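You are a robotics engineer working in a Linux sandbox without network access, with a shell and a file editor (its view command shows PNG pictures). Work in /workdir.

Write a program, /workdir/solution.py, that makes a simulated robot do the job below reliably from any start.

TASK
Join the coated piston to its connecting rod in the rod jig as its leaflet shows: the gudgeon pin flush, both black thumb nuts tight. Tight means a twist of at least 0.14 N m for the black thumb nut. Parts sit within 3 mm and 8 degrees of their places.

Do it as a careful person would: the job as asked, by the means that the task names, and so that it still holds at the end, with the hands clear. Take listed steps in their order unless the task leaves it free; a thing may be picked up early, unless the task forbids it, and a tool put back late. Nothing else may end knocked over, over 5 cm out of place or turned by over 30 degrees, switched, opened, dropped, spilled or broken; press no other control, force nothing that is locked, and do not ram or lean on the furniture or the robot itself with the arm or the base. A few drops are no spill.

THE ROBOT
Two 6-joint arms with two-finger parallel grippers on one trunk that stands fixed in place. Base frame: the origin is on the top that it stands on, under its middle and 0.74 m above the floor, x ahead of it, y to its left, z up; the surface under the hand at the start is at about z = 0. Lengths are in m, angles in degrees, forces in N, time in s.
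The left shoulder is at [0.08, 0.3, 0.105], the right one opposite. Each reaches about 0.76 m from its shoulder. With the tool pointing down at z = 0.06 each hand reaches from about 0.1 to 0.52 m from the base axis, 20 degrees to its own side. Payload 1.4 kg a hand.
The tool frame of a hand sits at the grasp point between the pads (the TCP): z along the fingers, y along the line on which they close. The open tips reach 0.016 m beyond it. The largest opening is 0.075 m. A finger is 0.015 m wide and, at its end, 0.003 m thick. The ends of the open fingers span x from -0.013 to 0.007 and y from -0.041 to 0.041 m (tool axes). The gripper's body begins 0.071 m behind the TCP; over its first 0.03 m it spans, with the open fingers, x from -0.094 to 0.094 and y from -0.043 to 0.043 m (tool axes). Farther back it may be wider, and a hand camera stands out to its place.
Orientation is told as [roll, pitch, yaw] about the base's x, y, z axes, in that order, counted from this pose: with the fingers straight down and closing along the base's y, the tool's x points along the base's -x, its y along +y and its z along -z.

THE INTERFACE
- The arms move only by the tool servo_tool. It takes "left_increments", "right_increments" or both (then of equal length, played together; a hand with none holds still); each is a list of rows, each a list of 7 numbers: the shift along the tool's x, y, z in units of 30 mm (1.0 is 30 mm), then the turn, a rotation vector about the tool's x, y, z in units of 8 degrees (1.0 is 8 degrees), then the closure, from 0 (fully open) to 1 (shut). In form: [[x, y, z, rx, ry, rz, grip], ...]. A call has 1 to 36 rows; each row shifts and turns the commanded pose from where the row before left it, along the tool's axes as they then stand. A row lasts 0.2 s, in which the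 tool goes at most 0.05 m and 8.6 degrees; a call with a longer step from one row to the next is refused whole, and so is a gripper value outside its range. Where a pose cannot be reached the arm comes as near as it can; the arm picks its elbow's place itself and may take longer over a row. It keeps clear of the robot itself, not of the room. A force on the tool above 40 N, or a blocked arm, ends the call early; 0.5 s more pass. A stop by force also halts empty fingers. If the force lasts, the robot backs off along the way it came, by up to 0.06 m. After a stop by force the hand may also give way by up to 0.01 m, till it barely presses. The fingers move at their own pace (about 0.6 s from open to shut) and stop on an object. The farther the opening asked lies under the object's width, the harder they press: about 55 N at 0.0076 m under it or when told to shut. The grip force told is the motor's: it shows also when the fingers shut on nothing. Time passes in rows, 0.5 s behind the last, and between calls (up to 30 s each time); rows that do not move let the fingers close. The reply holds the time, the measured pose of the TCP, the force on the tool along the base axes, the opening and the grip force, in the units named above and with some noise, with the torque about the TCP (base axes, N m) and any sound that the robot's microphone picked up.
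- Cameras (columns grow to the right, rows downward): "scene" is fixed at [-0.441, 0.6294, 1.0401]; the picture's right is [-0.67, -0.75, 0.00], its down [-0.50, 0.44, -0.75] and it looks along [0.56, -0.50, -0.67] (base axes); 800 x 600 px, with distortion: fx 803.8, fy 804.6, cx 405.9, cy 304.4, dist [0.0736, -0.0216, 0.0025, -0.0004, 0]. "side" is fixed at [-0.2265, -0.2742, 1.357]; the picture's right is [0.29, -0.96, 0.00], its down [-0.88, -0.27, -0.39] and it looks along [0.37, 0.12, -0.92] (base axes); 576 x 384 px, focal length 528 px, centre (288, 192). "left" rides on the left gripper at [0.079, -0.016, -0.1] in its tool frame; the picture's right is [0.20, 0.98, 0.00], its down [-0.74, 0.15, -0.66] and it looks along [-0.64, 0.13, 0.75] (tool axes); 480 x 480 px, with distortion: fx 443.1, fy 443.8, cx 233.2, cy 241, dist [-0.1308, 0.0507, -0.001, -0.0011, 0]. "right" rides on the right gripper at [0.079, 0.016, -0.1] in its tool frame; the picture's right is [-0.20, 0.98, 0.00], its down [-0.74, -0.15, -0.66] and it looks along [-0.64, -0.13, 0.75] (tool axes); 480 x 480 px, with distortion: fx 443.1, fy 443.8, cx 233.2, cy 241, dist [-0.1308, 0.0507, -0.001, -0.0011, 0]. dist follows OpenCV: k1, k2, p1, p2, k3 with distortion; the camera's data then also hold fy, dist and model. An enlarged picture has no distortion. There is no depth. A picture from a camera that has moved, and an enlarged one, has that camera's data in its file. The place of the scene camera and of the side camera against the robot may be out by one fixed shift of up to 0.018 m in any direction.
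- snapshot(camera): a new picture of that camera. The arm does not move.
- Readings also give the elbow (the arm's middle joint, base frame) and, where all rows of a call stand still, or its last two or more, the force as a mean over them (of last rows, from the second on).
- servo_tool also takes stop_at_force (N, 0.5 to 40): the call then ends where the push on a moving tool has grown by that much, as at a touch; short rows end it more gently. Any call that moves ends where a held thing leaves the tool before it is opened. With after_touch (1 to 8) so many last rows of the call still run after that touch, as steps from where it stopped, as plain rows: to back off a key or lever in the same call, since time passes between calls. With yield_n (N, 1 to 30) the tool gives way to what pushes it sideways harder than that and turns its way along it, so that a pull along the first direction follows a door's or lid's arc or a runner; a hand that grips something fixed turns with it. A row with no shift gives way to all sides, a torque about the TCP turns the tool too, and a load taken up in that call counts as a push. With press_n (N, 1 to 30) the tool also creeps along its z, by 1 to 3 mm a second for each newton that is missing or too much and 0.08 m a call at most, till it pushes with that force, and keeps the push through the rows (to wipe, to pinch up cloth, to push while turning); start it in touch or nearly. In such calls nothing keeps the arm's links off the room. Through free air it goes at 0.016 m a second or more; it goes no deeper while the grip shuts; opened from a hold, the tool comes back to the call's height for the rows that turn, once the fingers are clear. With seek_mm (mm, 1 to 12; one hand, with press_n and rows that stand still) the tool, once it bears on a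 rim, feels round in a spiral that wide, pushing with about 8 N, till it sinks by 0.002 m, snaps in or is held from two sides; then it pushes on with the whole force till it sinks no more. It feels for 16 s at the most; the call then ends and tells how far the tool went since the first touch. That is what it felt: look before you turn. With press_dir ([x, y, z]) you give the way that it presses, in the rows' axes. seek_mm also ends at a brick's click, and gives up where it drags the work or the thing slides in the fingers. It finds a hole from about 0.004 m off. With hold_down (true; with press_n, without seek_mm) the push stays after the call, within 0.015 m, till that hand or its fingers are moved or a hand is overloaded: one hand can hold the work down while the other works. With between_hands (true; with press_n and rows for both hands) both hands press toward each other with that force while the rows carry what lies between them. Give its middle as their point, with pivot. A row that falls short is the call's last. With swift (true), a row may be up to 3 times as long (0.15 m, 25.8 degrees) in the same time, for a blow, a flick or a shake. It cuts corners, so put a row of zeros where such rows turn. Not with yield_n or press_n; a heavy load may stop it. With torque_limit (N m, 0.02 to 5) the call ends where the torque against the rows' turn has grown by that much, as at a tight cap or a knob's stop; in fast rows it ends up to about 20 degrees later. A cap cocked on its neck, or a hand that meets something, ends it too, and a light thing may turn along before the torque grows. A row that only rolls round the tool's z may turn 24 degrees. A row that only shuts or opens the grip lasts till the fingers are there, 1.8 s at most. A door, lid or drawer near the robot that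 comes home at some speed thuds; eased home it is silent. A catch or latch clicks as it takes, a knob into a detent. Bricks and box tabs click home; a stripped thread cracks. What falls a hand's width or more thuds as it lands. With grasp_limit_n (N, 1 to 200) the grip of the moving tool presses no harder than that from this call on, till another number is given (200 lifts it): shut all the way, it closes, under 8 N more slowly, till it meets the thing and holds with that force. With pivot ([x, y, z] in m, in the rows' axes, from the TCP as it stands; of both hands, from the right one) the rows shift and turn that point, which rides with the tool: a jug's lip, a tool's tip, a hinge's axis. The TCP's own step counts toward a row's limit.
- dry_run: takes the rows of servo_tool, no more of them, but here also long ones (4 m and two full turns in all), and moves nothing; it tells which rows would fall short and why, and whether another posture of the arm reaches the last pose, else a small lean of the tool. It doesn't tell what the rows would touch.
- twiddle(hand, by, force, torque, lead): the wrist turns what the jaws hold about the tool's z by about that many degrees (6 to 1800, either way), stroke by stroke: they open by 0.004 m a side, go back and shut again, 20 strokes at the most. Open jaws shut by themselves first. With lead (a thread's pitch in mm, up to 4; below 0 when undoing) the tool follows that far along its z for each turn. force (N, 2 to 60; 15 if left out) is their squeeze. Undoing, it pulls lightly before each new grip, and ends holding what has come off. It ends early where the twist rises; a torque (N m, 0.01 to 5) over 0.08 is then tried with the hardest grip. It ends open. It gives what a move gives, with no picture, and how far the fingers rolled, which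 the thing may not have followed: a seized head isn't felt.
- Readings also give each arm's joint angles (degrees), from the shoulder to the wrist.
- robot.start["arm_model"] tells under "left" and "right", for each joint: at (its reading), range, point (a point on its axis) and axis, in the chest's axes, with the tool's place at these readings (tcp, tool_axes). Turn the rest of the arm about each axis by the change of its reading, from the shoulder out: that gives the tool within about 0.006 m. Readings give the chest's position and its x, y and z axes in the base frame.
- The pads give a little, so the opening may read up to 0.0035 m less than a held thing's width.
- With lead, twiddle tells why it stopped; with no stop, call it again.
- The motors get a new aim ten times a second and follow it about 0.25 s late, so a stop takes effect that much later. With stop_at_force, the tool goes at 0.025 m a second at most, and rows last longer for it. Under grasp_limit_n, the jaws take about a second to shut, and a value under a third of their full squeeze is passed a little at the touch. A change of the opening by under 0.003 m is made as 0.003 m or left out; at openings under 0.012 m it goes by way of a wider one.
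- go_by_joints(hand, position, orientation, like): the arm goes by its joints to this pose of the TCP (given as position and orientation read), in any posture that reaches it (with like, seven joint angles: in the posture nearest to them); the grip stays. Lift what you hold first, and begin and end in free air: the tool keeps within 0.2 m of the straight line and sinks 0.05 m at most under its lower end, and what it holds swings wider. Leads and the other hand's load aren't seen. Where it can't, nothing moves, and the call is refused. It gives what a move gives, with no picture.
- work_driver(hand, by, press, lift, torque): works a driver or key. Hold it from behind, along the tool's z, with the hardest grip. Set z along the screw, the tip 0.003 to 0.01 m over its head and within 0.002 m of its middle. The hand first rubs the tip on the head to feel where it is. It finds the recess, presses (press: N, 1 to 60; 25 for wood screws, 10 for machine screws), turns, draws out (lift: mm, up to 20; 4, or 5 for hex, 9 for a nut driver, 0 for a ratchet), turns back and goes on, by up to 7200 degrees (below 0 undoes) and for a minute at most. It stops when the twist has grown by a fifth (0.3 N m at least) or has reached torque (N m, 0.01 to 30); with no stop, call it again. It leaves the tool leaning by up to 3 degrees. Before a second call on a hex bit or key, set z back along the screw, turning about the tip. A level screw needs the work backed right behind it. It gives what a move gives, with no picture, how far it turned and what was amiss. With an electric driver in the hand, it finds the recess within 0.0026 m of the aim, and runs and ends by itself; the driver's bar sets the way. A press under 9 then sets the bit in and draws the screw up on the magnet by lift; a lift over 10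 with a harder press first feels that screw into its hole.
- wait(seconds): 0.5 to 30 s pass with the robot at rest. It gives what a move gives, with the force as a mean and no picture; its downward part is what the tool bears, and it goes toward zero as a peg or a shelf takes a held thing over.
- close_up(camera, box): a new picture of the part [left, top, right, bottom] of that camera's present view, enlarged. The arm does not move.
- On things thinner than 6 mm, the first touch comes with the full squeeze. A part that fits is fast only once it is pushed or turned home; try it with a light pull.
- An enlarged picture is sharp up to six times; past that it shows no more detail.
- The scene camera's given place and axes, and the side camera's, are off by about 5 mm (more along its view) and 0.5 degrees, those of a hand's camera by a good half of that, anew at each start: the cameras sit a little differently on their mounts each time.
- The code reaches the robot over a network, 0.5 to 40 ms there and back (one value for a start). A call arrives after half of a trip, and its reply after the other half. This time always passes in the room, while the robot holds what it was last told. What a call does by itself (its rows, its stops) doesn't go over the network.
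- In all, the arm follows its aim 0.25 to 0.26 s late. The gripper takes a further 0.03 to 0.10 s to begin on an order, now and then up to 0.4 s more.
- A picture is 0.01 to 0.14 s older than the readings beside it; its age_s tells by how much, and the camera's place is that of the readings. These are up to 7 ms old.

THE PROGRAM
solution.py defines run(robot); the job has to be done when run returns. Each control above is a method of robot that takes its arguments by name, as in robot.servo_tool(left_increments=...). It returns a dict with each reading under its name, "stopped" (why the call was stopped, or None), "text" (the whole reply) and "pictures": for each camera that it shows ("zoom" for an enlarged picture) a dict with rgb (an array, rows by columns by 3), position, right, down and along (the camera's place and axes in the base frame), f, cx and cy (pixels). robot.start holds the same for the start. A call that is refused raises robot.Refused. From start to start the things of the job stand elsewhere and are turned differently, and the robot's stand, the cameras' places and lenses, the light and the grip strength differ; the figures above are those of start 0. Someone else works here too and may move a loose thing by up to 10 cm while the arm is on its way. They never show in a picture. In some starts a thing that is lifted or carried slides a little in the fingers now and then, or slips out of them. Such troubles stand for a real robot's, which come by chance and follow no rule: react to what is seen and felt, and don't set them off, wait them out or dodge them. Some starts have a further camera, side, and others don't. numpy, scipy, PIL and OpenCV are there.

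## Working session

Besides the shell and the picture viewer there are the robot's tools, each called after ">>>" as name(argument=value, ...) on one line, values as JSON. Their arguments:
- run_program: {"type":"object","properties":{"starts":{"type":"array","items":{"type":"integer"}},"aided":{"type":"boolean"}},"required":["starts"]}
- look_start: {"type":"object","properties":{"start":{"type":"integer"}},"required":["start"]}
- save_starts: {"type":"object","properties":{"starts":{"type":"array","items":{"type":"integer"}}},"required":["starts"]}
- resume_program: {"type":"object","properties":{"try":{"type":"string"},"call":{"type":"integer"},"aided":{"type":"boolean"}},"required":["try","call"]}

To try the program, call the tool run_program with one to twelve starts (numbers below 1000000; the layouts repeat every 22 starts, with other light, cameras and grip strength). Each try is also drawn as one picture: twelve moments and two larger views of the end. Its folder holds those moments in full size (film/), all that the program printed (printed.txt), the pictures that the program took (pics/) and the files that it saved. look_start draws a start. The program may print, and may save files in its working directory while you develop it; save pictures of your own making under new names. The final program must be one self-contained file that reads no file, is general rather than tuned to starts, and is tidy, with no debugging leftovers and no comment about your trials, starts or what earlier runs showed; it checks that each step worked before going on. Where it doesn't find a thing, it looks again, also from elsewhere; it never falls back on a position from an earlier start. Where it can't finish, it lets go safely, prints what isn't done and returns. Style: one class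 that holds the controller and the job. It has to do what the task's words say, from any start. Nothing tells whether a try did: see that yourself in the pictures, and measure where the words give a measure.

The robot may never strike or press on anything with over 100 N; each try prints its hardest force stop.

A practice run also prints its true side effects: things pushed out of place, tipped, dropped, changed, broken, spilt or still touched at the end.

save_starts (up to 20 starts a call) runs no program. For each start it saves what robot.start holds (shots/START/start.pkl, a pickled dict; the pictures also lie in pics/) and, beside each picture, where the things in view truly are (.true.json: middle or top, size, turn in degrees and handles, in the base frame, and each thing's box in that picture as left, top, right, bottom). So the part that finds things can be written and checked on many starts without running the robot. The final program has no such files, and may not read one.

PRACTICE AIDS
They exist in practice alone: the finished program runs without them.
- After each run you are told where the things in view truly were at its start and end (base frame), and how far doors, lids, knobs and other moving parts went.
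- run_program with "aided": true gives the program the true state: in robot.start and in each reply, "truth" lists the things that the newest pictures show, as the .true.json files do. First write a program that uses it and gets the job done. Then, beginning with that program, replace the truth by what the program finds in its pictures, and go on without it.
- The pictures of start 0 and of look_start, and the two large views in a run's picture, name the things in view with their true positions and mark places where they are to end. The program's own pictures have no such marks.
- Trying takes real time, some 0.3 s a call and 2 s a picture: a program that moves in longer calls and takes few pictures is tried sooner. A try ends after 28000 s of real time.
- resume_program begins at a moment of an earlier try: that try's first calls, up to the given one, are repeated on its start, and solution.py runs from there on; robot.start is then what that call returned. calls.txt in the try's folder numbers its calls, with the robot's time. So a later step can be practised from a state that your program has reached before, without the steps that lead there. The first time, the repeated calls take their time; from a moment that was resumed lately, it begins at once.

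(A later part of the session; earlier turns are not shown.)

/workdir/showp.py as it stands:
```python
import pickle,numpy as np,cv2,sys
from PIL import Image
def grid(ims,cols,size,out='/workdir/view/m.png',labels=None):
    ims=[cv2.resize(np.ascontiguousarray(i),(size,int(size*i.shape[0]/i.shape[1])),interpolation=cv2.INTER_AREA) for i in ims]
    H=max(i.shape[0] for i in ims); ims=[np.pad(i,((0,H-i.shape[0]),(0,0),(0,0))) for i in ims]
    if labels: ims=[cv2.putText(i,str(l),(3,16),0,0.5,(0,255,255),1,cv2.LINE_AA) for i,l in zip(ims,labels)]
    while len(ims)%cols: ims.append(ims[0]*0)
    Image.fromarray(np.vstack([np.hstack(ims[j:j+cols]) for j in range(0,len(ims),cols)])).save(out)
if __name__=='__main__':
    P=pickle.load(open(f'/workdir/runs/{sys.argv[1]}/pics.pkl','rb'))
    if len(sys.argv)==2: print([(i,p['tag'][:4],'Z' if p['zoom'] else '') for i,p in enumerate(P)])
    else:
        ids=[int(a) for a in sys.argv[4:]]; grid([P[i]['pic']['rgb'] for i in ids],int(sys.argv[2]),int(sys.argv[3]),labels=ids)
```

```bash
cd /workdir && cat src/b_things.py
```

```text
# ---------------------------------------------------------------- the things of the job

PLATE, CUP_FLOOR, BORE, ROD_LENGTH, CAP_BLOCK = 12.0, 2.1, 30.0, 75.0, 16.0
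STUD, STUD_LENGTH = 28.45, 29.8


def jig_mesh():
    solids = [block(-75, 75, -59.5, 59.5, 0, PLATE), tube(29.8, 34.3, PLATE, PLATE + 3, sides=48)]
    for a in (1, -1):
        solids.append(block(a * 38.2, a * 49.2, -13.4, 13.4, PLATE, PLATE + 94))
        for b in (1, -1):
            lip = [(8.6, 76.3), (13.4, 76.3), (13.4, 94.5), (10.85, 94.5), (8.6, 90.7)]
            solids += [prism([(b * y, PLATE + z) for y, z in lip], a * 33.4, a * 38.2, 'x'),
                       tube(2, 4.95, PLATE, PLATE + 1.8, at=(a * 63.3, b * 48.2, 0), sides=16)]
    return mesh(*solids)


def piston_mesh():
    profile = [(0, 0), (26, 0), (26, 18), (26, 21.4), (26, 39), (26, 44), (26, 46.9), (24.2, 46.9), (21.2, 41), (21.2, 8), (0, 8)]
    points, faces = lathe(profile, sides=48)
    flat = np.isin(np.arange(len(points)) % len(profile), (3, 4))
    points[flat, 1] = np.clip(points[flat, 1], -24 * MM, 24 * MM)
    solids = [(points, faces)] + [tube(25, 26.02, *groove, sides=48) for groove in ((6.6, 8), (11.6, 12.7), (16, 17.6))]
    for a in (1, -1):
        solids += [block(-12.85, 12.85, a * 8.45, a * 20, 8, 41.4), tube(0, 8.5, a * 8.4, a * 24.05, axis='y', at=(0, 0, BORE))]
    return mesh(*solids)


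def rod_mesh():
    solids = [tube(8.7, 11.8, -7.55, 7.55, axis='y'), prism([(-6, 10), (6, 10), (11.3, 54), (-11.3, 54)], -1, 1),
              tube(16.9, 23.4, -7.9, 7.9, axis='y', at=(0, 0, ROD_LENGTH), arc=(180, 360))]
    for a in (1, -1):
        solids += [prism([(a * 6.95, 9), (a * 12.3, 54), (a * 9.4, 54), (a * 4.2, 10)], -5.7, 5.7),
                   block(a * 18, a * 37.5, -7.3, 7.3, ROD_LENGTH - 22.2, ROD_LENGTH - 0.05),
                   tube(0, 2.4, ROD_LENGTH - 1, ROD_LENGTH + STUD_LENGTH, at=(a * STUD, 0, 0), sides=16)]
    return mesh(*solids)


def cap_mesh():
    solids = [tube(17.1, 22.7, -7.95, 7.95, axis='y', arc=(0, 180))]
    for a in (1, -1):
        solids += [block(a * 20.8, a * 37.5, -7.8, 7.8, 0.05, CAP_BLOCK),
                   tube(0, 3.1, 1, CAP_BLOCK + 0.05, at=(a * STUD, 0, 0), sides=16)]
    return mesh(*solids)


def flanged(inner, outer, rim, inside, outside):
    return [(inner, -outside), (rim, -outside), (rim, -inside), (outer, -inside),
            (outer, inside), (rim, inside), (rim, outside), (inner, outside)]


JIG = jig_mesh()
POSTS = mesh(block(33, 50, -14, 14, 0, 107), block(-50, -33, -14, 14, 0, 107))
SHAPES = dict(
    cup=mesh(lathe([(0, 0), (29.6, 0), (29.6, 13.7), (27.1, 13.7), (27.1, CUP_FLOOR), (0, CUP_FLOOR)], sides=48)),
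    piston=piston_mesh(),
    rod=rod_mesh(),
    pin=mesh(lathe([(4.6, -25), (6.85, -25), (8.05, -23.3), (8.05, 23.3), (6.85, 25), (4.6, 25)], axis='y')),
    shell=mesh(lathe(flanged(14, 16.75, 19.85, 8.5, 10.6), axis='y', arc=(180, 360))),
    spool=mesh(lathe(flanged(0, 13.8, 16.35, 11.35, 15.5), axis='y')),
    cap=cap_mesh(),
    nut=mesh(lathe([(2.9, 0), (5.1, 0), (5.1, 8.8), (10.1, 8.8), (10.1, 18.8), (9.25, 19.9), (2.9, 19.9)])))

UPRIGHT, OVERTURNED, ON_FACE = np.eye(4), turned(EY, 180), turned(EX, 90)
FLAT, LEANING = np.array([0.01, 0.01, 0.01, 0.03, 0.03, 0.2]), np.array([0.01, 0.01, 0.01, 0.2, 0.2, 0.2])

# The turns that leave a part the same.
TWO_WAYS = np.array([UPRIGHT, turned(EZ, 180)])
ROUND_Z = np.array([turned(EZ, angle) for angle in range(0, 360, 15)])
ROUND_Y = np.array([way @ turned(EY, angle) for way in TWO_WAYS for angle in range(0, 360, 10)])

# For each kind of part: its colour, its symmetry, the turns that it usually and rarely lies in, how flat it lies,
# its weight and the squeeze that it is held with (N), its play when in place, and where it can be held: a point (mm), the fingers' line and the width.
KINDS = dict(
    cup=Record(colour='red', alike=ROUND_Z, rests=[UPRIGHT], rare=[OVERTURNED], slack=FLAT, weight=0.1, squeeze=10,
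               play=spread((0.3, 0.3, 0.2), (0.15, 0.15, 1)),
               grips=[((0, 0, 12), EY, 59)]),
    piston=Record(colour='grey', alike=TWO_WAYS, rests=[UPRIGHT], rare=[], slack=FLAT, weight=1.2, squeeze=30,
                  play=spread((0.8, 0.8, 0.3), (0.2, 0.2, 3)),
               grips=[((0, 0, 43), (x, 1, 0), 52) for x in (-0.6, 0, 0.6)]),
    rod=Record(colour='grey', alike=TWO_WAYS, rests=[ON_FACE], rare=[], slack=FLAT, weight=2.1, squeeze=50,
               play=spread((0.7, 0.9, 0.4), (1, 0.6, 1.5)),
               grips=[((0, 0, z), EX, 23) for z in (30, 36, 42)] + [((0, 0, 93), EX, 62)]),
    pin=Record(colour='white', alike=ROUND_Y, rests=[UPRIGHT], rare=[ON_FACE], slack=LEANING, weight=0.5, squeeze=40,
               play=spread((0.8, 1.5, 0.4), (0.6, 1, 2)),
               grips=[((0, 18, 0), EX, 16)]),
    shell=Record(colour='copper', alike=TWO_WAYS, rests=[UPRIGHT, OVERTURNED], rare=[ON_FACE], slack=LEANING, weight=0.1, squeeze=14,
                 play=spread((0.6, 1.2, 0.5), (1.5, 3, 2)),
               grips=[((x, 0, z), EY, 21) for x, z in ((0, -18), (9, -15), (15.5, -7))]),
    spool=Record(colour='white', alike=ROUND_Y, rests=[UPRIGHT], rare=[ON_FACE], slack=LEANING, weight=0.3, squeeze=14,
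                 play=spread((0.6, 1.3, 0.5), (1.5, 1, 2)),
               grips=[((0, 0, 0), EY, 31)]),
    cap=Record(colour='grey', alike=TWO_WAYS, rests=[UPRIGHT], rare=[ON_FACE], slack=FLAT, weight=1.1, squeeze=35,
               play=spread((0.7, 1.2, 0.5), (1.5, 0.8, 1.5)),
               grips=[((x, 0, z), EY, 16) for x, z in ((0, 21), (28, 11))]),
    nut=Record(colour='black', alike=ROUND_Z, rests=[UPRIGHT], rare=[OVERTURNED, ON_FACE], slack=LEANING, weight=0.1, squeeze=20,
               play=spread((0.8, 1.2, 0.7), (1.5, 1.5, 1)),
               grips=[((0, 0, 14), EY, 20)]))
PARTS = ('cup', 'piston', 'rod', 'shell', 'shell', 'spool', 'cap', 'pin', 'nut', 'nut')


def gate(mate, contact, lead, millimetres, degrees):
    return Record(mate=mate, contact=contact * MM, lead=lead * MM, fit=spread(millimetres, degrees))


def step(name, kind, place, run, gates, drop=1, ways=(EZ,), back=BACK_OFF):
    return [Record(name=name, kind=kind, place=place, way=way, run=run * MM, drop=drop * MM, back=back,
                   gates=[Record(point=-each.lead * way @ place[:3, :3], **vars(each)) for each in gates]) for way in ways]


def above(height, aside=0):
    return frame((aside * MM, 0, height * MM))


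# The leaflet's steps, each with its ways. A part's place is given in the jig's axes. It comes in along a way (the run,
# mm) and is let go the drop (mm) short of its place. At a gate, so many mm short of its place, it meets a close fit with
# a mate: there a point that leads it by so many mm has to be lined up within so many mm and degrees, in the jig's axes.
SMALL_END = PLATE + CUP_FLOOR + BORE
BIG_END = SMALL_END + ROD_LENGTH
STUD_GATE = gate('rod', STUD_LENGTH - CAP_BLOCK, 0, (0.4, 0.4, 0.8), (2, 2, 30))
STEPS = [step('cup', 'cup', above(PLATE), 102, [gate('jig', 3, 0, (0.45, 0.45, 0.8), (0.8, 0.8, 30))], 0.5),
         step('piston', 'piston', above(PLATE + CUP_FLOOR), 100, [gate('cup', 11.6, 0, (0.5, 0.5, 0.8), 0.9)]),
         step('rod', 'rod', above(SMALL_END), 50,
              [gate('piston', 23.2, 11, (1.2, 0.4, 0.8), 1.1), gate('jig', 9.6, -53, (0.35, 0.8, 0.8), 0.8)]),
         step('gudgeon pin', 'pin', above(SMALL_END), 65, [gate('piston', 49, 25, (0.6, 1, 0.6), (0.9, 30, 0.9))], 20, (EY, -EY)),
         step('lower shell', 'shell', above(BIG_END), 56, [gate('rod', 10.4, 10, (1, 0.3, 0.8), (1, 1.5, 0.7))]),
         step('journal', 'spool', above(BIG_END), 52, [gate('lower shell', 8.4, 0, (1, 0.35, 0.8), (0.9, 30, 0.9))]),
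         step('upper shell', 'shell', above(BIG_END) @ OVERTURNED, 38, [gate('journal', 8.4, 0, (1, 0.35, 0.8), (1, 1.5, 0.9))], 4),
         step('cap', 'cap', above(BIG_END), 42, [gate('rod', STUD_LENGTH, 0, (0.35, 0.35, 0.8), (0.8, 0.6, 0.5))], 4),
         step('near nut', 'nut', above(BIG_END + CAP_BLOCK, -STUD), 20, [STUD_GATE], 14, back=6 * MM),
         step('far nut', 'nut', above(BIG_END + CAP_BLOCK, STUD), 20, [STUD_GATE], 14, back=6 * MM)]
PUSH_GATE = Record(mate='piston', point=np.zeros(3), fit=spread((1, 0.4, 1), 3))
FLUSH = 0.8 * MM
HOVER, ENTERED = 1.5 * MM, 1.2 * MM
NUDGES = np.array([(0, 0, 0)] + [np.array(signs) * size for size in (1.5, 3)
                                 for signs in ((1, 1, 1), (-1, -1, -1), (1, -1, -1), (-1, 1, 1))])


def on_table(shape, turn, spot=(0, 0), height=0.0):
    """The pose of a shape that lies in some turn with its middle over a spot."""
    middle = carry(turn, shape.middle)
    return frame((spot[0] - middle[0], spot[1] - middle[1], height - carry(turn, shape.points)[:, 2].min())) @ turn


def pinch_width(shape, tool):
    """The opening at which the fingers meet a shape, with 2 mm to spare round them."""
    x, y, z = carry(inverse(tool), cloud(shape, 2 * MM)).T
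    depth, back, front = (np.array(FINGER)[::-1, :3] * MM).T
    inside = np.min([x - np.interp(z, depth, back), np.interp(z, depth, front) - x, depth[-1] - z], axis=0)
    return 2 * np.abs(y[inside > -2 * MM]).max() if z.min() > -0.055 else np.inf


@cache
def grasps(kind):
    """The ways to hold a kind of part: the tool's poses in its axes, the widths and how good each hold is."""
    found, tried = [], set()
    for (point, line, width), side in product(KINDS[kind].grips, (1, -1)):
        y = side * unit(np.array(line, float))
        level = frame(np.array(point) * MM, np.c_[np.cross(y, -EZ), y, -EZ])
        for tilt in range(0, 360, 5):
            centred = level @ turned(EY, tilt)
            alike = [tuple(each.ravel()) for each in (KINDS[kind].alike @ centred).round(4)]
            if alike[0] in tried:
                continue
            tried.update(alike)
            for bite, back in product((2, 3.5, 5, 7, 11), (0, 3)):
                tool = centred @ frame((back * MM, 0, (bite - FINGER[0][0]) * MM))
                pinch = pinch_width(SHAPES[kind], tool)
                if pinch < (width + 3) * MM:
                    found.append((tool, pinch, np.interp(bite, (2, 5, 11), (2, 6, 7)) + 0.05 * back * (bite - 4)))
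    return Record(**dict(zip(('tools', 'widths', 'merits'), map(np.array, zip(*found)))))


@cache
def pushes():
    """The ways in which shut fingers can stand against the end of the pin, in the form of grasps."""
    tips, found = body_points(hand_bodies(np.eye(4), 0)[:2], MM), []
    for slant, side in product(range(0, 65, 10), range(0, 360, 30)):
        tool = turned(EX, 90 + slant) @ turned(EZ, side) @ frame((MM, 0, -FINGER[0][0] * MM))
        x, y, z = carry(tool, tips).T
        found.append((frame((0, 25 * MM - y[np.hypot(x, z) < 7 * MM].min(), 0)) @ tool, 0, 6 - slant / 20))
    return Record(**dict(zip(('tools', 'widths', 'merits'), map(np.array, zip(*found)))))


# What else stands on the bench: the leaflet and the tray, and in the jig's axes the trolley, the wall and other work.
LEAFLET = mesh(prism([(0, 0), (148, 260), (150, 260), (2, 0)], -208, 208))
TRAY_HEIGHT = 7
TRAY = mesh(block(-35.5, 35.5, -101.5, 101.5, 0, TRAY_HEIGHT))
FURNITURE = mesh(block(-400, 380, -600, -348, -20, 130), block(370, 380, -600, 750, 0, 600),
                 block(-130, 175, 345, 600, 0, 50), prism([(175, 0), (370, 0), (323, 260)], 350, 750))
LEAFLET_ZONE = mesh(prism([(175, 0), (370, 0), (323, 260)], -350, 350))
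WORK_AREA = mesh(block(-280, 230, -345, 335, 0, 45))
```

```bash
cd /workdir && grep -A90 "PICK pin" runs/024_start0/log.txt | cut -c1-170
```

```text
PICK pin gudgeon pin right 16.7 at [ 128.01 -183.57    8.46] tilts [18, 17] tcp [  1.86 -17.77  10.56] z [-0.17  0.26 -0.95] x [0.04 0.97 0.25] way [-0. -1. -0.] cpu 78
  grip right 26.1 -> 25.3 0.0
  #166 r   pin 61/206 7.4
  settle True 0 1.0 -> [-0.26  0.64  0.65 |-0.07  0.13  0.20] F [-1.7, -0.6, -0.7]
  #167 r   pin 65/215 1.8
  settle False 1 5.9 -> [ 0.77  2.31 -5.18 | 0.71 -0.30  0.09] F [0.7, -1.2, 5.0]
  #168 r   pin 66/217 2.0
  settle False 1 5.6 -> [ 0.66  3.28 -4.60 | 0.08 -0.23  0.41] F [0.2, -2.5, 3.1]
  grip right 0.0 -> 15.3 36.2
  #169 r   pin 63/184 4.0
  #170 r [ 0.50 -69.32 -1.95 |-0.84 -0.04  0.68]  jig 72/327 3.1 pin 62/185 1.0
 watcher True az 179 el 21 d 231
  #171 r [ 0.94 -69.28 -1.51 |-0.86  0.06  0.90]  jig 68/346 0.3 cup 64/95 0.7 pis 61/230 1.9 pin 59/183 0.6
  #172 l [ 2.60 -69.07  6.42 | 2.94  0.58 -0.34]  jig 75/211 8.0 cup 72/51 0.6 pis 62/174 2.7 pin* 66/195 10.0
  settle False 20 7.1 -> [-1.96  1.54 -1.41 |-0.57 -0.44 -0.25] F [-0.4, -0.1, -2.0]
  #173 r [ 1.48 -69.75  0.81 | 0.89  0.84  0.42]  jig 69/288 0.5 cup 70/88 0.6 pis 69/147 0.8 pin 57/185 1.2
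  #174 l [ 1.61 -69.80  1.60 | 1.03  1.02  0.29]  jig 76/221 1.2 cup 70/47 0.3 pis 59/163 0.3 pin 66/198 1.1
  #175 r [ 0.51 -60.43 -3.29 |-0.17 -0.02  0.12]  jig 71/296 1.8 cup 77/116 4.4 pis 61/361 3.0 pin 53/182 0.4
  #176 l [ 0.64 -60.43 -2.40 | 0.00 -0.12 -0.07]  jig 71/327 0.8 cup 68/69 0.7 pis 59/230 0.7 pin 69/182 1.1
  #177 r [ 2.27 -60.12 -0.24 |-0.03 -0.11  0.02]  jig 72/292 1.1 cup 78/122 0.2 pis 59/357 0.4 pin 56/184 0.7
  #178 l [ 2.31 -60.17 -0.00 |-0.01 -0.23  0.01]  jig 71/367 0.2 cup 68/69 0.1 pis 59/231 0.2 pin 65/183 0.5
  #179 r [-1.30 -56.25 -2.11 |-0.04 -0.02  0.32]  jig 72/368 1.4 cup 79/114 1.7 pis 60/388 1.2 pin 53/181 0.6
  #180 l [-1.31 -56.30 -2.11 | 0.05 -0.05  0.30]  jig 60/429 0.1 cup 68/76 0.2 pis 59/228 0.2 pin 67/183 0.6
  settle True 1 3.7 -> [-0.82  0.04  0.54 |-0.92  0.50 -0.27] F [-0.7, 0.8, -1.5]
  #181 r [ 0.97 -53.66 -0.40 | 0.89 -0.72  0.34]  jig 76/299 0.7 cup 75/94 0.4 pis 58/439 0.3 pin 56/182 0.5
  #182 l [ 0.98 -53.67 -0.32 | 0.91 -0.76  0.35]  jig 57/482 0.1 cup 68/77 0.7 pis 57/232 0.1 pin 65/179 0.2
 watcher True az 176 el 43 d 253
  #183 r [ 1.08 -53.66 -0.19 | 0.94 -0.91  0.40]  jig 75/329 0.1 cup 75/95 0.3 pis 59/434 0.2 pin 54/184 0.3
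  #184 l [ 1.08 -53.67 -0.20 | 0.92 -1.08  0.35]  jig 64/338 3.6 cup 74/81 1.6 pis 62/249 2.9 pin 69/167 4.5
 thread piston 49.0
  settle False 16 3.4 -> [-0.64  2.10  0.37 |-0.41  0.58  0.06] F [-2.7, 0.0, -0.7]
  #185 r [ 0.34 -51.70 -0.30 | 0.47 -0.59  0.10]  jig 76/348 1.0 cup 73/88 1.4 pis 59/479 0.7 pin 53/169 0.7
  #186 l [ 0.28 -51.73 -0.44 | 0.43 -0.52  0.14]  jig 65/387 0.3 cup 72/79 0.6 pis 64/256 0.2 pin 68/173 0.5
  settle False 16 1.4 -> [-0.67  1.44 -0.34 |-0.45  0.60 -0.20] F [0.9, 0.4, -1.0]
  #187 r [ 0.36 -51.97  0.01 | 0.47 -0.85  0.27]  jig 76/335 0.3 cup 72/85 0.9 pis 61/469 0.2 pin 52/199 1.1
  #188 l [ 0.28 -52.01 -0.29 | 0.47 -0.83  0.22]  jig 59/384 0.2 cup 70/86 2.7 pis 54/260 1.7 pin 71/171 0.4
  settle False 16 1.6 -> [-0.80  1.55  0.43 |-0.47  0.94 -0.20] F [0.3, -0.1, 0.7]
  #189 r [ 0.68 -52.23 -0.20 | 0.46 -0.95  0.18]  jig 77/295 0.3 cup 71/86 0.9 pis 62/487 0.3 pin 56/182 0.3
  #190 l [ 0.74 -52.22  0.04 | 0.52 -0.94  0.21]  jig 65/390 0.4 cup 75/78 1.1 pis 61/261 1.2 pin 70/169 0.5
  settle False 16 2.0 -> [-0.53  1.76  0.08 |-0.53  0.95 -0.21] F [1.6, 0.0, 0.6]
  #191 r [ 0.47 -52.23 -0.05 | 0.57 -0.96  0.20]  jig 76/332 0.1 cup 72/87 0.3 pis 61/489 0.1 pin 55/183 0.2
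  #192 l [ 0.44 -52.23 -0.08 | 0.52 -0.97  0.16]  jig 64/385 0.1 cup 74/80 1.2 pis 61/257 0.8 pin 71/168 0.5
  settle False 16 1.9 -> [-0.82  2.31  1.12 |-0.52  1.04 -0.05] F [2.5, 0.0, 0.2]
  #193 r [ 0.67 -52.40 -1.05 | 0.59 -1.06  0.16]  jig 76/341 0.5 cup 71/89 0.5 pis 61/486 0.1 pin 54/184 0.0
  #194 l [ 0.63 -52.43 -1.08 | 0.59 -1.01  0.18]  jig 65/390 0.1 cup 75/86 0.9 pis 62/261 0.8 pin 72/164 0.6
  settle False 16 2.4 -> [ 0.67  1.93 -1.17 |-0.66  2.63 -0.00] F [1.7, 0.7, -0.1]
  #195 r [-0.43 -53.29  1.03 | 0.56 -2.67 -0.14]  jig 77/296 1.4 cup 70/113 2.1 pis 64/462 0.4 pin 53/179 0.3
  #196 l [-0.39 -53.30  1.17 | 0.55 -2.64 -0.17]  jig 66/377 0.3 cup 75/77 0.4 pis 63/257 0.5 pin 72/166 0.8
  settle False 16 3.4 -> [ 0.39  3.06 -0.44 |-0.72  4.84  0.16] F [1.7, -0.2, 0.7]
  #197 r [-0.97 -53.47 -0.00 | 0.74 -4.68 -0.02]  jig 76/276 0.2 cup 69/98 0.8 pis 67/425 0.7 pin 55/186 0.2
  #198 l [-0.92 -53.52  0.31 | 0.80 -4.52 -0.06]  jig 65/375 0.1 cup 73/77 0.1 pis 62/258 0.1 pin 72/165 1.3
  settle False 4 4.0 -> [-0.46  4.67  1.76 |-0.39  6.02  0.10] F [0.2, 0.5, 0.3]
  #199 r [ 0.32 -54.76 -2.18 | 0.44 -5.90 -0.00]  jig 72/302 0.8 cup 64/120 1.9 pis 64/359 0.4 pin 55/183 0.2
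  #200 l [ 0.42 -54.66 -1.49 | 0.48 -5.75 -0.00]  jig 66/369 0.1 cup 74/82 0.2 pis 62/257 0.2 pin 72/163 1.2
  settle False 3 5.2 -> [ 1.23  4.47  0.72 |-0.59  6.26  0.24] F [2.5, -0.5, 1.5]
  #201 r [-1.22 -54.75  0.09 | 0.65 -6.47 -0.13]  jig 73/278 1.2 cup 72/98 2.5 pis 61/431 1.7 pin 56/185 0.1
  #202 l [-1.51 -54.91 -1.33 | 0.53 -6.31 -0.14]  jig 66/360 0.1 cup 73/82 0.5 pis 61/259 0.4 pin 71/167 1.4
TROUBLE the gudgeon pin did not go in
CHECKPOINT fail call 602 t 830.2 cpu 93
```

```bash
cd /workdir && cat > t50.py <<'EOF'
import sys,pickle,numpy as np
np.set_printoptions(precision=2,suppress=True,linewidth=220,floatmode='fixed')
run,start,a,b=sys.argv[1:5]
P=pickle.load(open('runs/%03d_start%s/pulses.pkl'%(int(run),start),'rb'))
D=180/np.pi
print(len(P))
def f(v): return ' '.join('%5.2f'%x for x in v)
for i in range(len(P))[int(a):int(b) or None]:
    h,bef,c,aims,n,after,br,ja,load,F,M=P[i]
    print(i,h[0],n,'aim',f((aims[0]-bef)*D),'| rest',f((aims[-1]-bef)*D),'| mv',f((after-bef)*D),'| F',F)
print(ja, br*D)
EOF
python t50.py 24 0 -150 -105; sed -n 1,124p src/b_arm.py | grep -n -A14 "BREAKS\|def steadiest" | head -70
```

```text
387
237 r 4 aim  0.20  2.84 -0.54 -2.67  0.11  0.00 | rest  0.20  1.79 -0.54 -1.97  0.11  0.00 | mv -0.02  0.47 -0.24  0.17  0.00  0.00 | F [0.7, -1.2, 5.0]
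238 r 4 aim  0.20  2.47 -0.54 -2.67  0.11  0.00 | rest  0.20  1.42 -0.54 -1.97  0.11  0.00 | mv -0.06  0.01 -0.01  0.03 -0.01 -0.01 | F [0.2, -2.5, 3.1]
239 r 3 aim  0.26  1.41 -0.53 -2.00  0.12  0.01 | rest  0.26  1.41 -0.53 -2.00  0.12  0.01 | mv -0.02 -0.08  0.02 -0.43 -0.08  0.01 | F [-0.5, -1.9, 3.2]
240 r 14 aim  0.20 -4.83 -7.56 10.33  0.06  0.02 | rest  0.20 -3.78 -6.56  9.63  0.06  0.02 | mv  0.05 -4.68 -6.19  9.70 -0.09 -0.09 | F [1.2, 0.3, 0.1]
241 r 28 aim -65.18 17.61 -14.01 -10.01 18.57 121.33 | rest -64.98 16.56 -15.01 -9.31 17.97 120.78 | mv -65.37 16.26 -14.40 -8.67 17.20 119.89 | F [0.7, 1.1, -1.0]
242 l 27 aim -74.59 45.89 -11.01 -26.36 34.79 -57.03 | rest -74.79 46.94 -12.01 -25.66 34.19 -56.48 | mv -74.38 47.07 -12.32 -25.79 33.70 -55.99 | F [0.0, -0.6, 2.0]
243 r 4 aim  2.04  0.42 -0.56 -0.57 -2.55  1.70 | rest  1.84  0.42 -0.56 -0.57 -1.95  1.15 | mv  1.22 -0.03 -0.01 -0.02 -2.30  0.81 | F [0.9, -0.3, -0.8]
244 r 4 aim  0.74  0.42 -0.56 -0.57  0.45 -0.02 | rest  0.54  0.42 -0.56 -0.57  0.45 -0.02 | mv  0.01  0.03 -0.01  0.07  0.00 -0.00 | F [-1.9, 0.1, -1.6]
245 r 4 aim  0.71  0.42 -0.56 -0.57  0.45 -0.02 | rest  0.51  0.42 -0.56 -0.57  0.45 -0.02 | mv -0.00  0.00  0.01 -0.06 -0.01 -0.03 | F [-0.3, -1.3, -1.0]
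246 r 4 aim  0.73  0.42 -0.56 -0.57  0.45 -0.02 | rest  0.53  0.42 -0.56 -0.57  0.45 -0.02 | mv  0.05  0.00 -0.01 -0.01 -0.01  0.02 | F [-2.1, 0.1, -0.2]
247 r 4 aim  0.69  0.42 -0.56 -0.57  0.45 -0.02 | rest  0.49  0.42 -0.56 -0.57  0.45 -0.02 | mv -0.09 -0.01 -0.02  0.07  0.00  0.00 | F [-2.5, 0.7, -1.2]
248 r 4 aim  0.76  0.42 -0.56 -0.57  0.45 -0.02 | rest  0.56  0.42 -0.56 -0.57  0.45 -0.02 | mv -0.06  0.03 -0.05  0.03  0.01 -0.09 | F [-3.0, 0.6, -1.8]
249 r 4 aim  0.81  0.42 -0.56 -0.57  0.45 -0.02 | rest  0.61  0.42 -0.56 -0.57  0.45 -0.02 | mv  0.06 -0.02  0.02 -0.08 -0.01  0.09 | F [-2.0, 0.0, -0.8]
250 r 4 aim  0.78  0.42 -0.56 -0.57  0.45 -0.02 | rest  0.58  0.42 -0.56 -0.57  0.45 -0.02 | mv -0.02  0.01 -0.01 -0.00  0.00 -0.07 | F [-2.2, 0.7, -0.7]
251 r 4 aim  0.80  0.42 -0.56 -0.57  0.45 -0.02 | rest  0.60  0.42 -0.56 -0.57  0.45 -0.02 | mv -0.04 -0.01 -0.01  0.00  0.01 -0.01 | F [-3.5, 0.8, 0.1]
252 r 4 aim  0.84  0.42 -0.56 -0.57  0.45 -0.02 | rest  0.64  0.42 -0.56 -0.57  0.45 -0.02 | mv  0.15 -0.01 -0.01 -0.04 -0.02  0.09 | F [-1.7, -0.3, -0.5]
253 r 4 aim  0.69  0.42 -0.56 -0.57  0.45 -0.02 | rest  0.49  0.42 -0.56 -0.57  0.45 -0.02 | mv  0.04  0.01 -0.02 -0.07  0.01 -0.01 | F [-0.3, 0.2, 0.8]
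254 r 4 aim  0.65  0.42 -0.56 -0.57  0.45 -0.02 | rest  0.45  0.42 -0.56 -0.57  0.45 -0.02 | mv -0.01 -0.00  0.00  0.00 -0.01 -0.00 | F [-1.3, -1.3, -1.3]
255 r 4 aim  0.66  0.42 -0.56 -0.57  0.45 -0.02 | rest  0.46  0.42 -0.56 -0.57  0.45 -0.02 | mv  0.02 -0.02 -0.00 -0.02  0.01  0.01 | F [-0.6, -1.2, 0.3]
256 r 4 aim  0.64  0.42 -0.56 -0.57  0.45 -0.02 | rest  0.44  0.42 -0.56 -0.57  0.45 -0.02 | mv -0.07  0.02 -0.00  0.03  0.01 -0.09 | F [-1.1, -0.5, -0.4]
257 r 4 aim  0.70  0.42 -0.56 -0.57  0.45 -0.02 | rest  0.50  0.42 -0.56 -0.57  0.45 -0.02 | mv  0.03  0.00 -0.02  0.06 -0.02  0.01 | F [-1.1, 0.0, -1.5]
258 r 4 aim  0.68  0.42 -0.56 -0.57  0.45 -0.02 | rest  0.48  0.42 -0.56 -0.57  0.45 -0.02 | mv  0.04 -0.02  0.02 -0.09  0.01  0.08 | F [0.6, -0.7, -0.2]
259 r 4 aim  0.64  0.42 -0.56 -0.57  0.45 -0.02 | rest  0.44  0.42 -0.56 -0.57  0.45 -0.02 | mv -0.07  0.03 -0.01  0.02  0.01 -0.09 | F [-3.5, -0.1, -1.4]
260 r 4 aim  0.70  0.42 -0.56 -0.57  0.45 -0.02 | rest  0.50  0.42 -0.56 -0.57  0.45 -0.02 | mv -0.01 -0.02 -0.01 -0.02 -0.01 -0.00 | F [-1.4, -0.9, -1.0]
261 r 4 aim  0.72  0.42 -0.56 -0.57  0.45 -0.02 | rest  0.52  0.42 -0.56 -0.57  0.45 -0.02 | mv  0.08  0.00 -0.00 -0.00  0.00  0.03 | F [-1.6, -0.3, -1.6]
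262 r 4 aim  0.64  0.42 -0.56 -0.57  0.45 -0.02 | rest  0.44  0.42 -0.56 -0.57  0.45 -0.02 | mv -0.06  0.00 -0.00  0.00  0.00 -0.02 | F [-0.4, -0.1, -2.0]
263 r 7 aim  3.13 -2.05  1.85 -3.14 -0.89  3.79 | rest  2.93 -1.00  0.85 -2.44 -0.29  3.24 | mv  2.34 -1.23  1.71 -2.48 -0.84  2.96 | F [-0.7, -0.1, -1.6]
264 r 5 aim  1.33 -0.85 -2.08  0.78  1.18  1.42 | rest  1.13  0.20 -1.08  0.08  0.58  0.87 | mv  0.20 -0.03 -0.55  0.29  0.02  0.03 | F [2.2, -0.5, 0.2]
265 r 5 aim  1.31 -1.01  0.71 -1.10  1.24  1.48 | rest  1.11  0.04 -0.29 -0.40  0.64  0.93 | mv  0.69 -0.54  1.11 -0.72 -0.01  0.77 | F [-1.2, 0.1, -2.5]
266 r 2 aim  0.42  0.41 -0.93 -2.21  3.21  0.15 | rest  0.42  0.41 -0.93 -0.22  1.02  0.15 | mv  0.04  0.03 -0.01 -0.56  0.82 -0.00 | F [-0.7, 0.8, -1.5]
267 l 19 aim 11.96 -30.39 43.25 -37.80 -27.14 -46.04 | rest 11.76 -29.34 42.25 -37.10 -26.54 -45.49 | mv 11.69 -29.15 43.09 -37.41 -26.51 -45.22 | F [-1.7, 0.6, -0.8]
268 r 4 aim  1.47  0.41 -0.94 -0.06 -0.76  1.62 | rest  1.27  0.41 -0.94 -0.06 -0.16  1.07 | mv  0.73  0.01 -0.05 -0.02 -0.40  0.53 | F [-2.3, -1.2, -1.4]
269 r 4 aim  0.20  0.41 -0.94 -0.06  0.44  1.17 | rest  0.20  0.41 -0.94 -0.06  0.44  0.62 | mv -0.30 -0.01 -0.01  0.02  0.01  0.20 | F [-2.3, -0.1, -1.5]
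270 r 4 aim  0.85  0.41 -0.94 -0.06  0.44  1.15 | rest  0.65  0.41 -0.94 -0.06  0.44  0.60 | mv  0.13  0.00  0.01 -0.01 -0.02  0.11 | F [-1.9, 0.4, -1.1]
271 r 4 aim  0.70  0.41 -0.94 -0.06  0.44 -0.02 | rest  0.50  0.41 -0.94 -0.06  0.44 -0.02 | mv -0.04 -0.00  0.01  0.00  0.01 -0.02 | F [-2.7, 0.1, -1.6]
272 r 4 aim  0.78  0.41 -0.94 -0.06  0.44 -0.02 | rest  0.58  0.41 -0.94 -0.06  0.44 -0.02 | mv  0.05  0.03 -0.06  0.02 -0.01  0.02 | F [-2.2, 0.2, -1.4]
273 r 4 aim  0.69  0.41 -0.94 -0.06  0.44 -0.02 | rest  0.49  0.41 -0.94 -0.06  0.44 -0.02 | mv -0.11 -0.02 -0.00 -0.01 -0.01 -0.10 | F [-2.5, 0.7, -0.7]
274 r 4 aim  0.84  0.41 -0.94  0.97  0.44  1.15 | rest  0.64  0.41 -0.94  0.27  0.44  0.60 | mv  0.12  0.01 -0.03  0.49  0.04  0.29 | F [-1.3, -0.2, -0.7]
275 r 4 aim  0.68  0.41 -0.93 -0.12  0.44 -0.02 | rest  0.48  0.41 -0.93 -0.12  0.44 -0.02 | mv -0.05 -0.00  0.01  0.01  0.01 -0.02 | F [-4.6, 0.4, -1.6]
276 r 4 aim  0.73  0.41 -0.93 -0.12  0.44 -0.02 | rest  0.53  0.41 -0.93 -0.12  0.44 -0.02 | mv  0.04  0.00 -0.01 -0.00 -0.01  0.02 | F [-3.4, -0.3, -1.9]
277 r 4 aim  0.69  0.41 -0.93 -0.12  0.44 -0.02 | rest  0.49  0.41 -0.93 -0.12  0.44 -0.02 | mv  0.01  0.01 -0.02 -0.01  0.00  0.01 | F [-2.6, 0.2, -1.5]
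278 r 4 aim  0.68  0.41 -0.93 -0.12  0.44 -0.02 | rest  0.48  0.41 -0.93 -0.12  0.44 -0.02 | mv  0.00  0.01 -0.05  0.03 -0.00 -0.00 | F [-3.3, -0.2, -2.6]
279 r 4 aim  0.59  0.41 -0.93 -0.12  0.44  0.74 | rest  0.39  0.41 -0.93 -0.12  0.44  0.19 | mv -0.00 -0.02 -0.02 -0.03 -0.00  0.00 | F [-1.6, -0.9, -1.6]
280 r 4 aim  0.60  0.41 -0.93 -0.12  0.44 -0.02 | rest  0.40  0.41 -0.93 -0.12  0.44 -0.02 | mv -0.00  0.05 -0.03  0.00  0.01 -0.00 | F [-2.4, -0.6, -1.8]
281 r 4 aim  0.59  0.41 -0.93 -0.12  0.44 -0.02 | rest  0.39  0.41 -0.93 -0.12  0.44 -0.02 | mv -0.06 -0.01 -0.00  0.01  0.00 -0.02 | F [-3.2, 0.0, -3.4]
[6.7, 11.6, 0.0, 113.4, 58.8, 73.4, 96.2] [[0.00 2.11 1.26 0.41 0.73 0.00]
 [0.00 1.95 1.26 1.27 1.25 0.00]]
20:BREAKS = np.array([0, 1.45, 1.3, 0.9, 0.7, 0]) * DEG
21-PULSE_GAIN = 0.45
22-JUMPS = np.array([0.25, 0.17, 0.17, 0.12, 0.06, 0.4]) * DEG
23-BACKLASH = np.array([0.15, 0, 0, 0, 0, 0]) * DEG
24-PRELOAD = np.array([0.2, 0, 0, 0, 0, 0]) * DEG
25-MOST_SAG = np.array([0, 1, 1.2, 1.5, 1, 0]) * DEG
26-STIFFNESS = np.array([80, 80, 80, 12, 12, 12])
27-JOINT_SETS = np.array(list(product((0, 1), repeat=6)))[1:]
28-
29-BACK_OFF, LIFT, PICK_GAP, RELEASE_GAP = np.array([45, 40, 5, 3]) * MM
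30-
31-# What sightings teach about an arm: its joints' offsets and their play, its base's shift and its camera's mount.
32-OFFSETS, PLAY, SHIFT, MOUNT = slice(0, 6), slice(6, 12), slice(12, 15), slice(15, 21)
33-ARM_DOUBT = np.r_[np.array([2, 1, 1, 4, 1.5, 1.5]) * DEG, [0.25 * DEG] * 6, 0.02, 0.02, 0.001, [0.4 * MM] * 3, [0.3 * DEG] * 3]
34-PARKED = np.array([0, -15, -5, 80, 0, 0]) * DEG
--
104:def steadiest_move(effects, gap):
105-    """The move that closes a gap, given in tolerances, with those joints whose jumps disturb it least."""
106-    options = effects * JOINT_SETS[:, None]
107-    normal = options.swapaxes(1, 2) @ options + np.eye(6) / (4 * DEG) ** 2
108-    moves = np.linalg.solve(normal, options.swapaxes(1, 2) @ gap[:, None])
109-    left = np.linalg.norm(gap - (options @ moves)[..., 0], axis=1)
110-    noise = JOINT_SETS * (JUMPS + 0.25 * np.abs(moves[..., 0])) * np.linalg.norm(effects, axis=0)
111-    return moves[np.argmin(np.sum(noise ** 2, axis=1) + left ** 2 + 100 * np.maximum(left - 0.7, 0)), :, 0]
112-
113-
114-def backed(tools, length):
115-    """Tool poses drawn back: straight up, unless they lean far."""
116-    moved = np.array(tools)
117-    moved[..., :3, 3] += length * np.where(tools[..., 2:3, 2] < -0.89, EZ, -tools[..., :3, 2])
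118-    return moved
```

```bash
cd /workdir && python off.py 24 3 480 0:181,182,191,192,201,202
```

```text
(no output)
```

View /workdir/view/m.png

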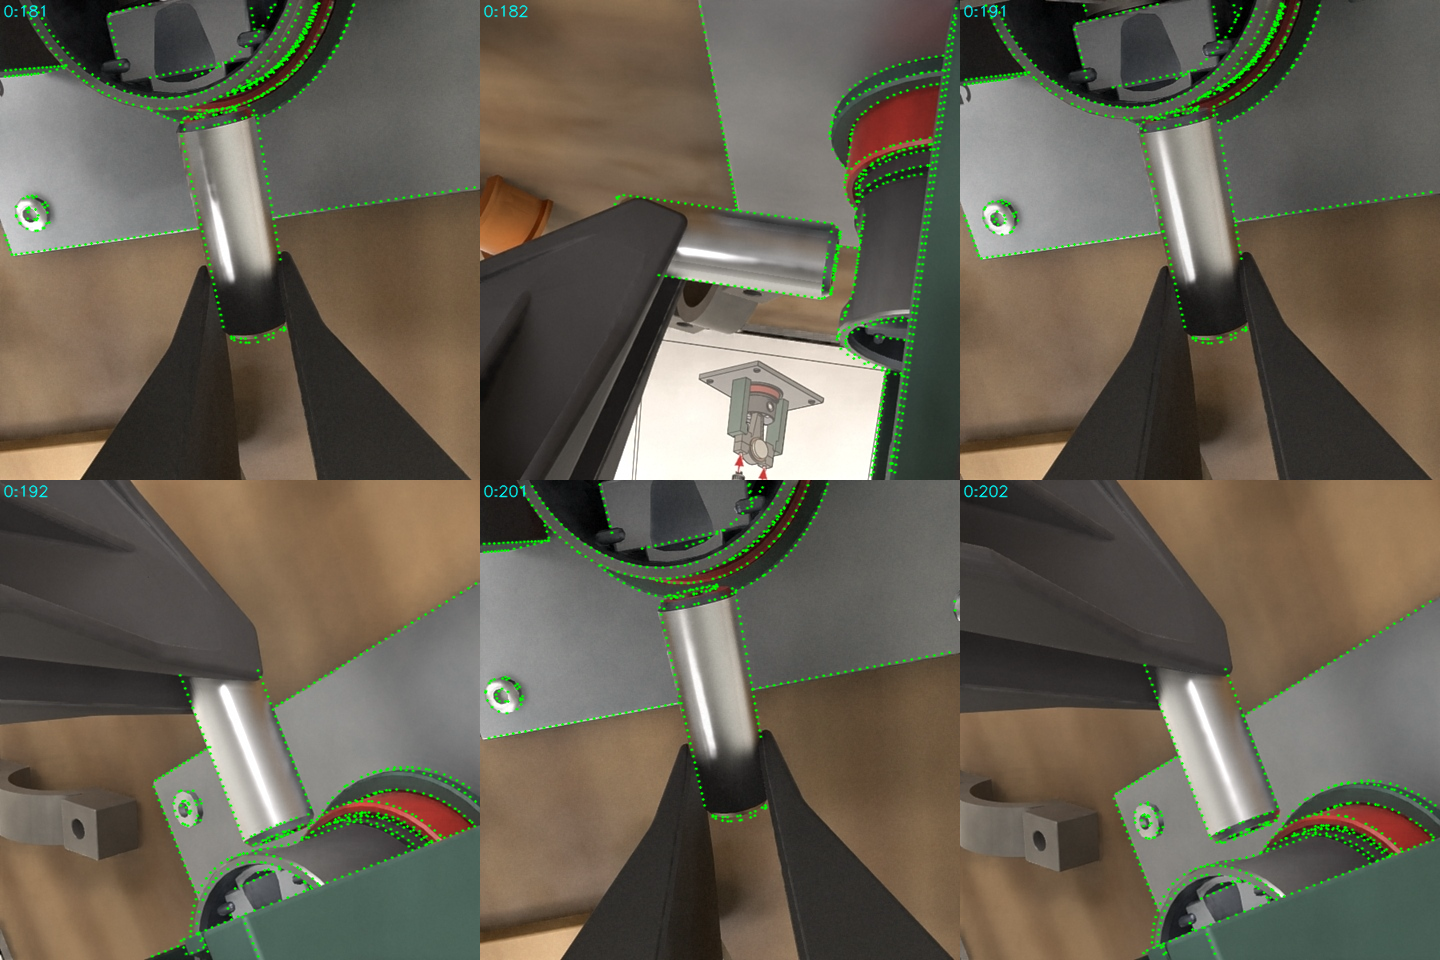

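```bash
cd /workdir && cat > t51.py <<'EOF'
import sys,pickle,numpy as np
D=180/np.pi
for start in sys.argv[2:]:
  P=pickle.load(open('runs/%03d_start%s/pulses.pkl'%(int(sys.argv[1]),start),'rb'))
  for hand in 'lr':
    print('start',start,hand)
    for j in (0,5):
      s=''
      for i,(h,bef,c,aims,n,after,br,ja,load,F,M) in enumerate(P):
        if h[0]==hand and abs(after[j]-bef[j])*D>3:
            s+=' %d:%s%.1f'%(i,'+' if after[j]>bef[j] else '-',0)[:-3]+'(%.1f)'%((aims[-2][j]-after[j])*D)
      print('  j%d'%(j+1),s)
EOF
python t51.py 24 0 1; sed -n 1,20p src/b_arm.py
```

```text
start 0 l


# ---------------------------------------------------------------- the arms

HANDS = ('left', 'right')
OTHER = {'left': 'right', 'right': 'left'}
WIDEST = 0.075
ARM_BASE = {'left': frame((0.06, 0.3, 0)), 'right': frame((0.06, -0.3, 0))}
SHOULDER, UPPER_ARM, FOREARM, WRIST = np.array([[20, 0, 105], [0, 0, 264], [245, 0, 60], [74, 0, 0]]) * MM
FLANGE_TO_TOOL = frame((166.3 * MM, 0, -44 * MM), rotation(90 * DEG * EY))
JOINT_AXES = (2, 1, 1, 1, 2, 0)
JOINT_LOW = np.array([-147, -87, -87, -88, -87, -117]) * DEG
JOINT_HIGH = np.array([147, 117, 84, 88, 87, 117]) * DEG
LEVERS = np.array([0.35, 0.4, 0.35, 0.25, 0.18, 0.13])

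# The joints' friction: how far they trail when they move, how large a pulse breaks them loose (the first and the last
# rebound from pulses), how much of the excess they then go and how unevenly. The first joint has some backlash, which
# a slight push keeps on one side.
LAG = np.array([0.4, 1.05, 1.0, 0.7, 0.6, 0.55]) * DEG
BREAKS = np.array([0, 1.45, 1.3, 0.9, 0.7, 0]) * DEGTraceback (most recent call last):
  File "/workdir/t51.py", line 11, in <module>
    s+=' %d:%s%.1f'%(i,'+' if after[j]>bef[j] else '-',0)[:-3]+'(%.1f)'%((aims[-2][j]-after[j])*D)
       ~~~~~~~~~~~~^~~~~~~~~~~~~~~~~~~~~~~~~~~~~~~~~~~~~~~~~~~
TypeError: not enough arguments for format string
```

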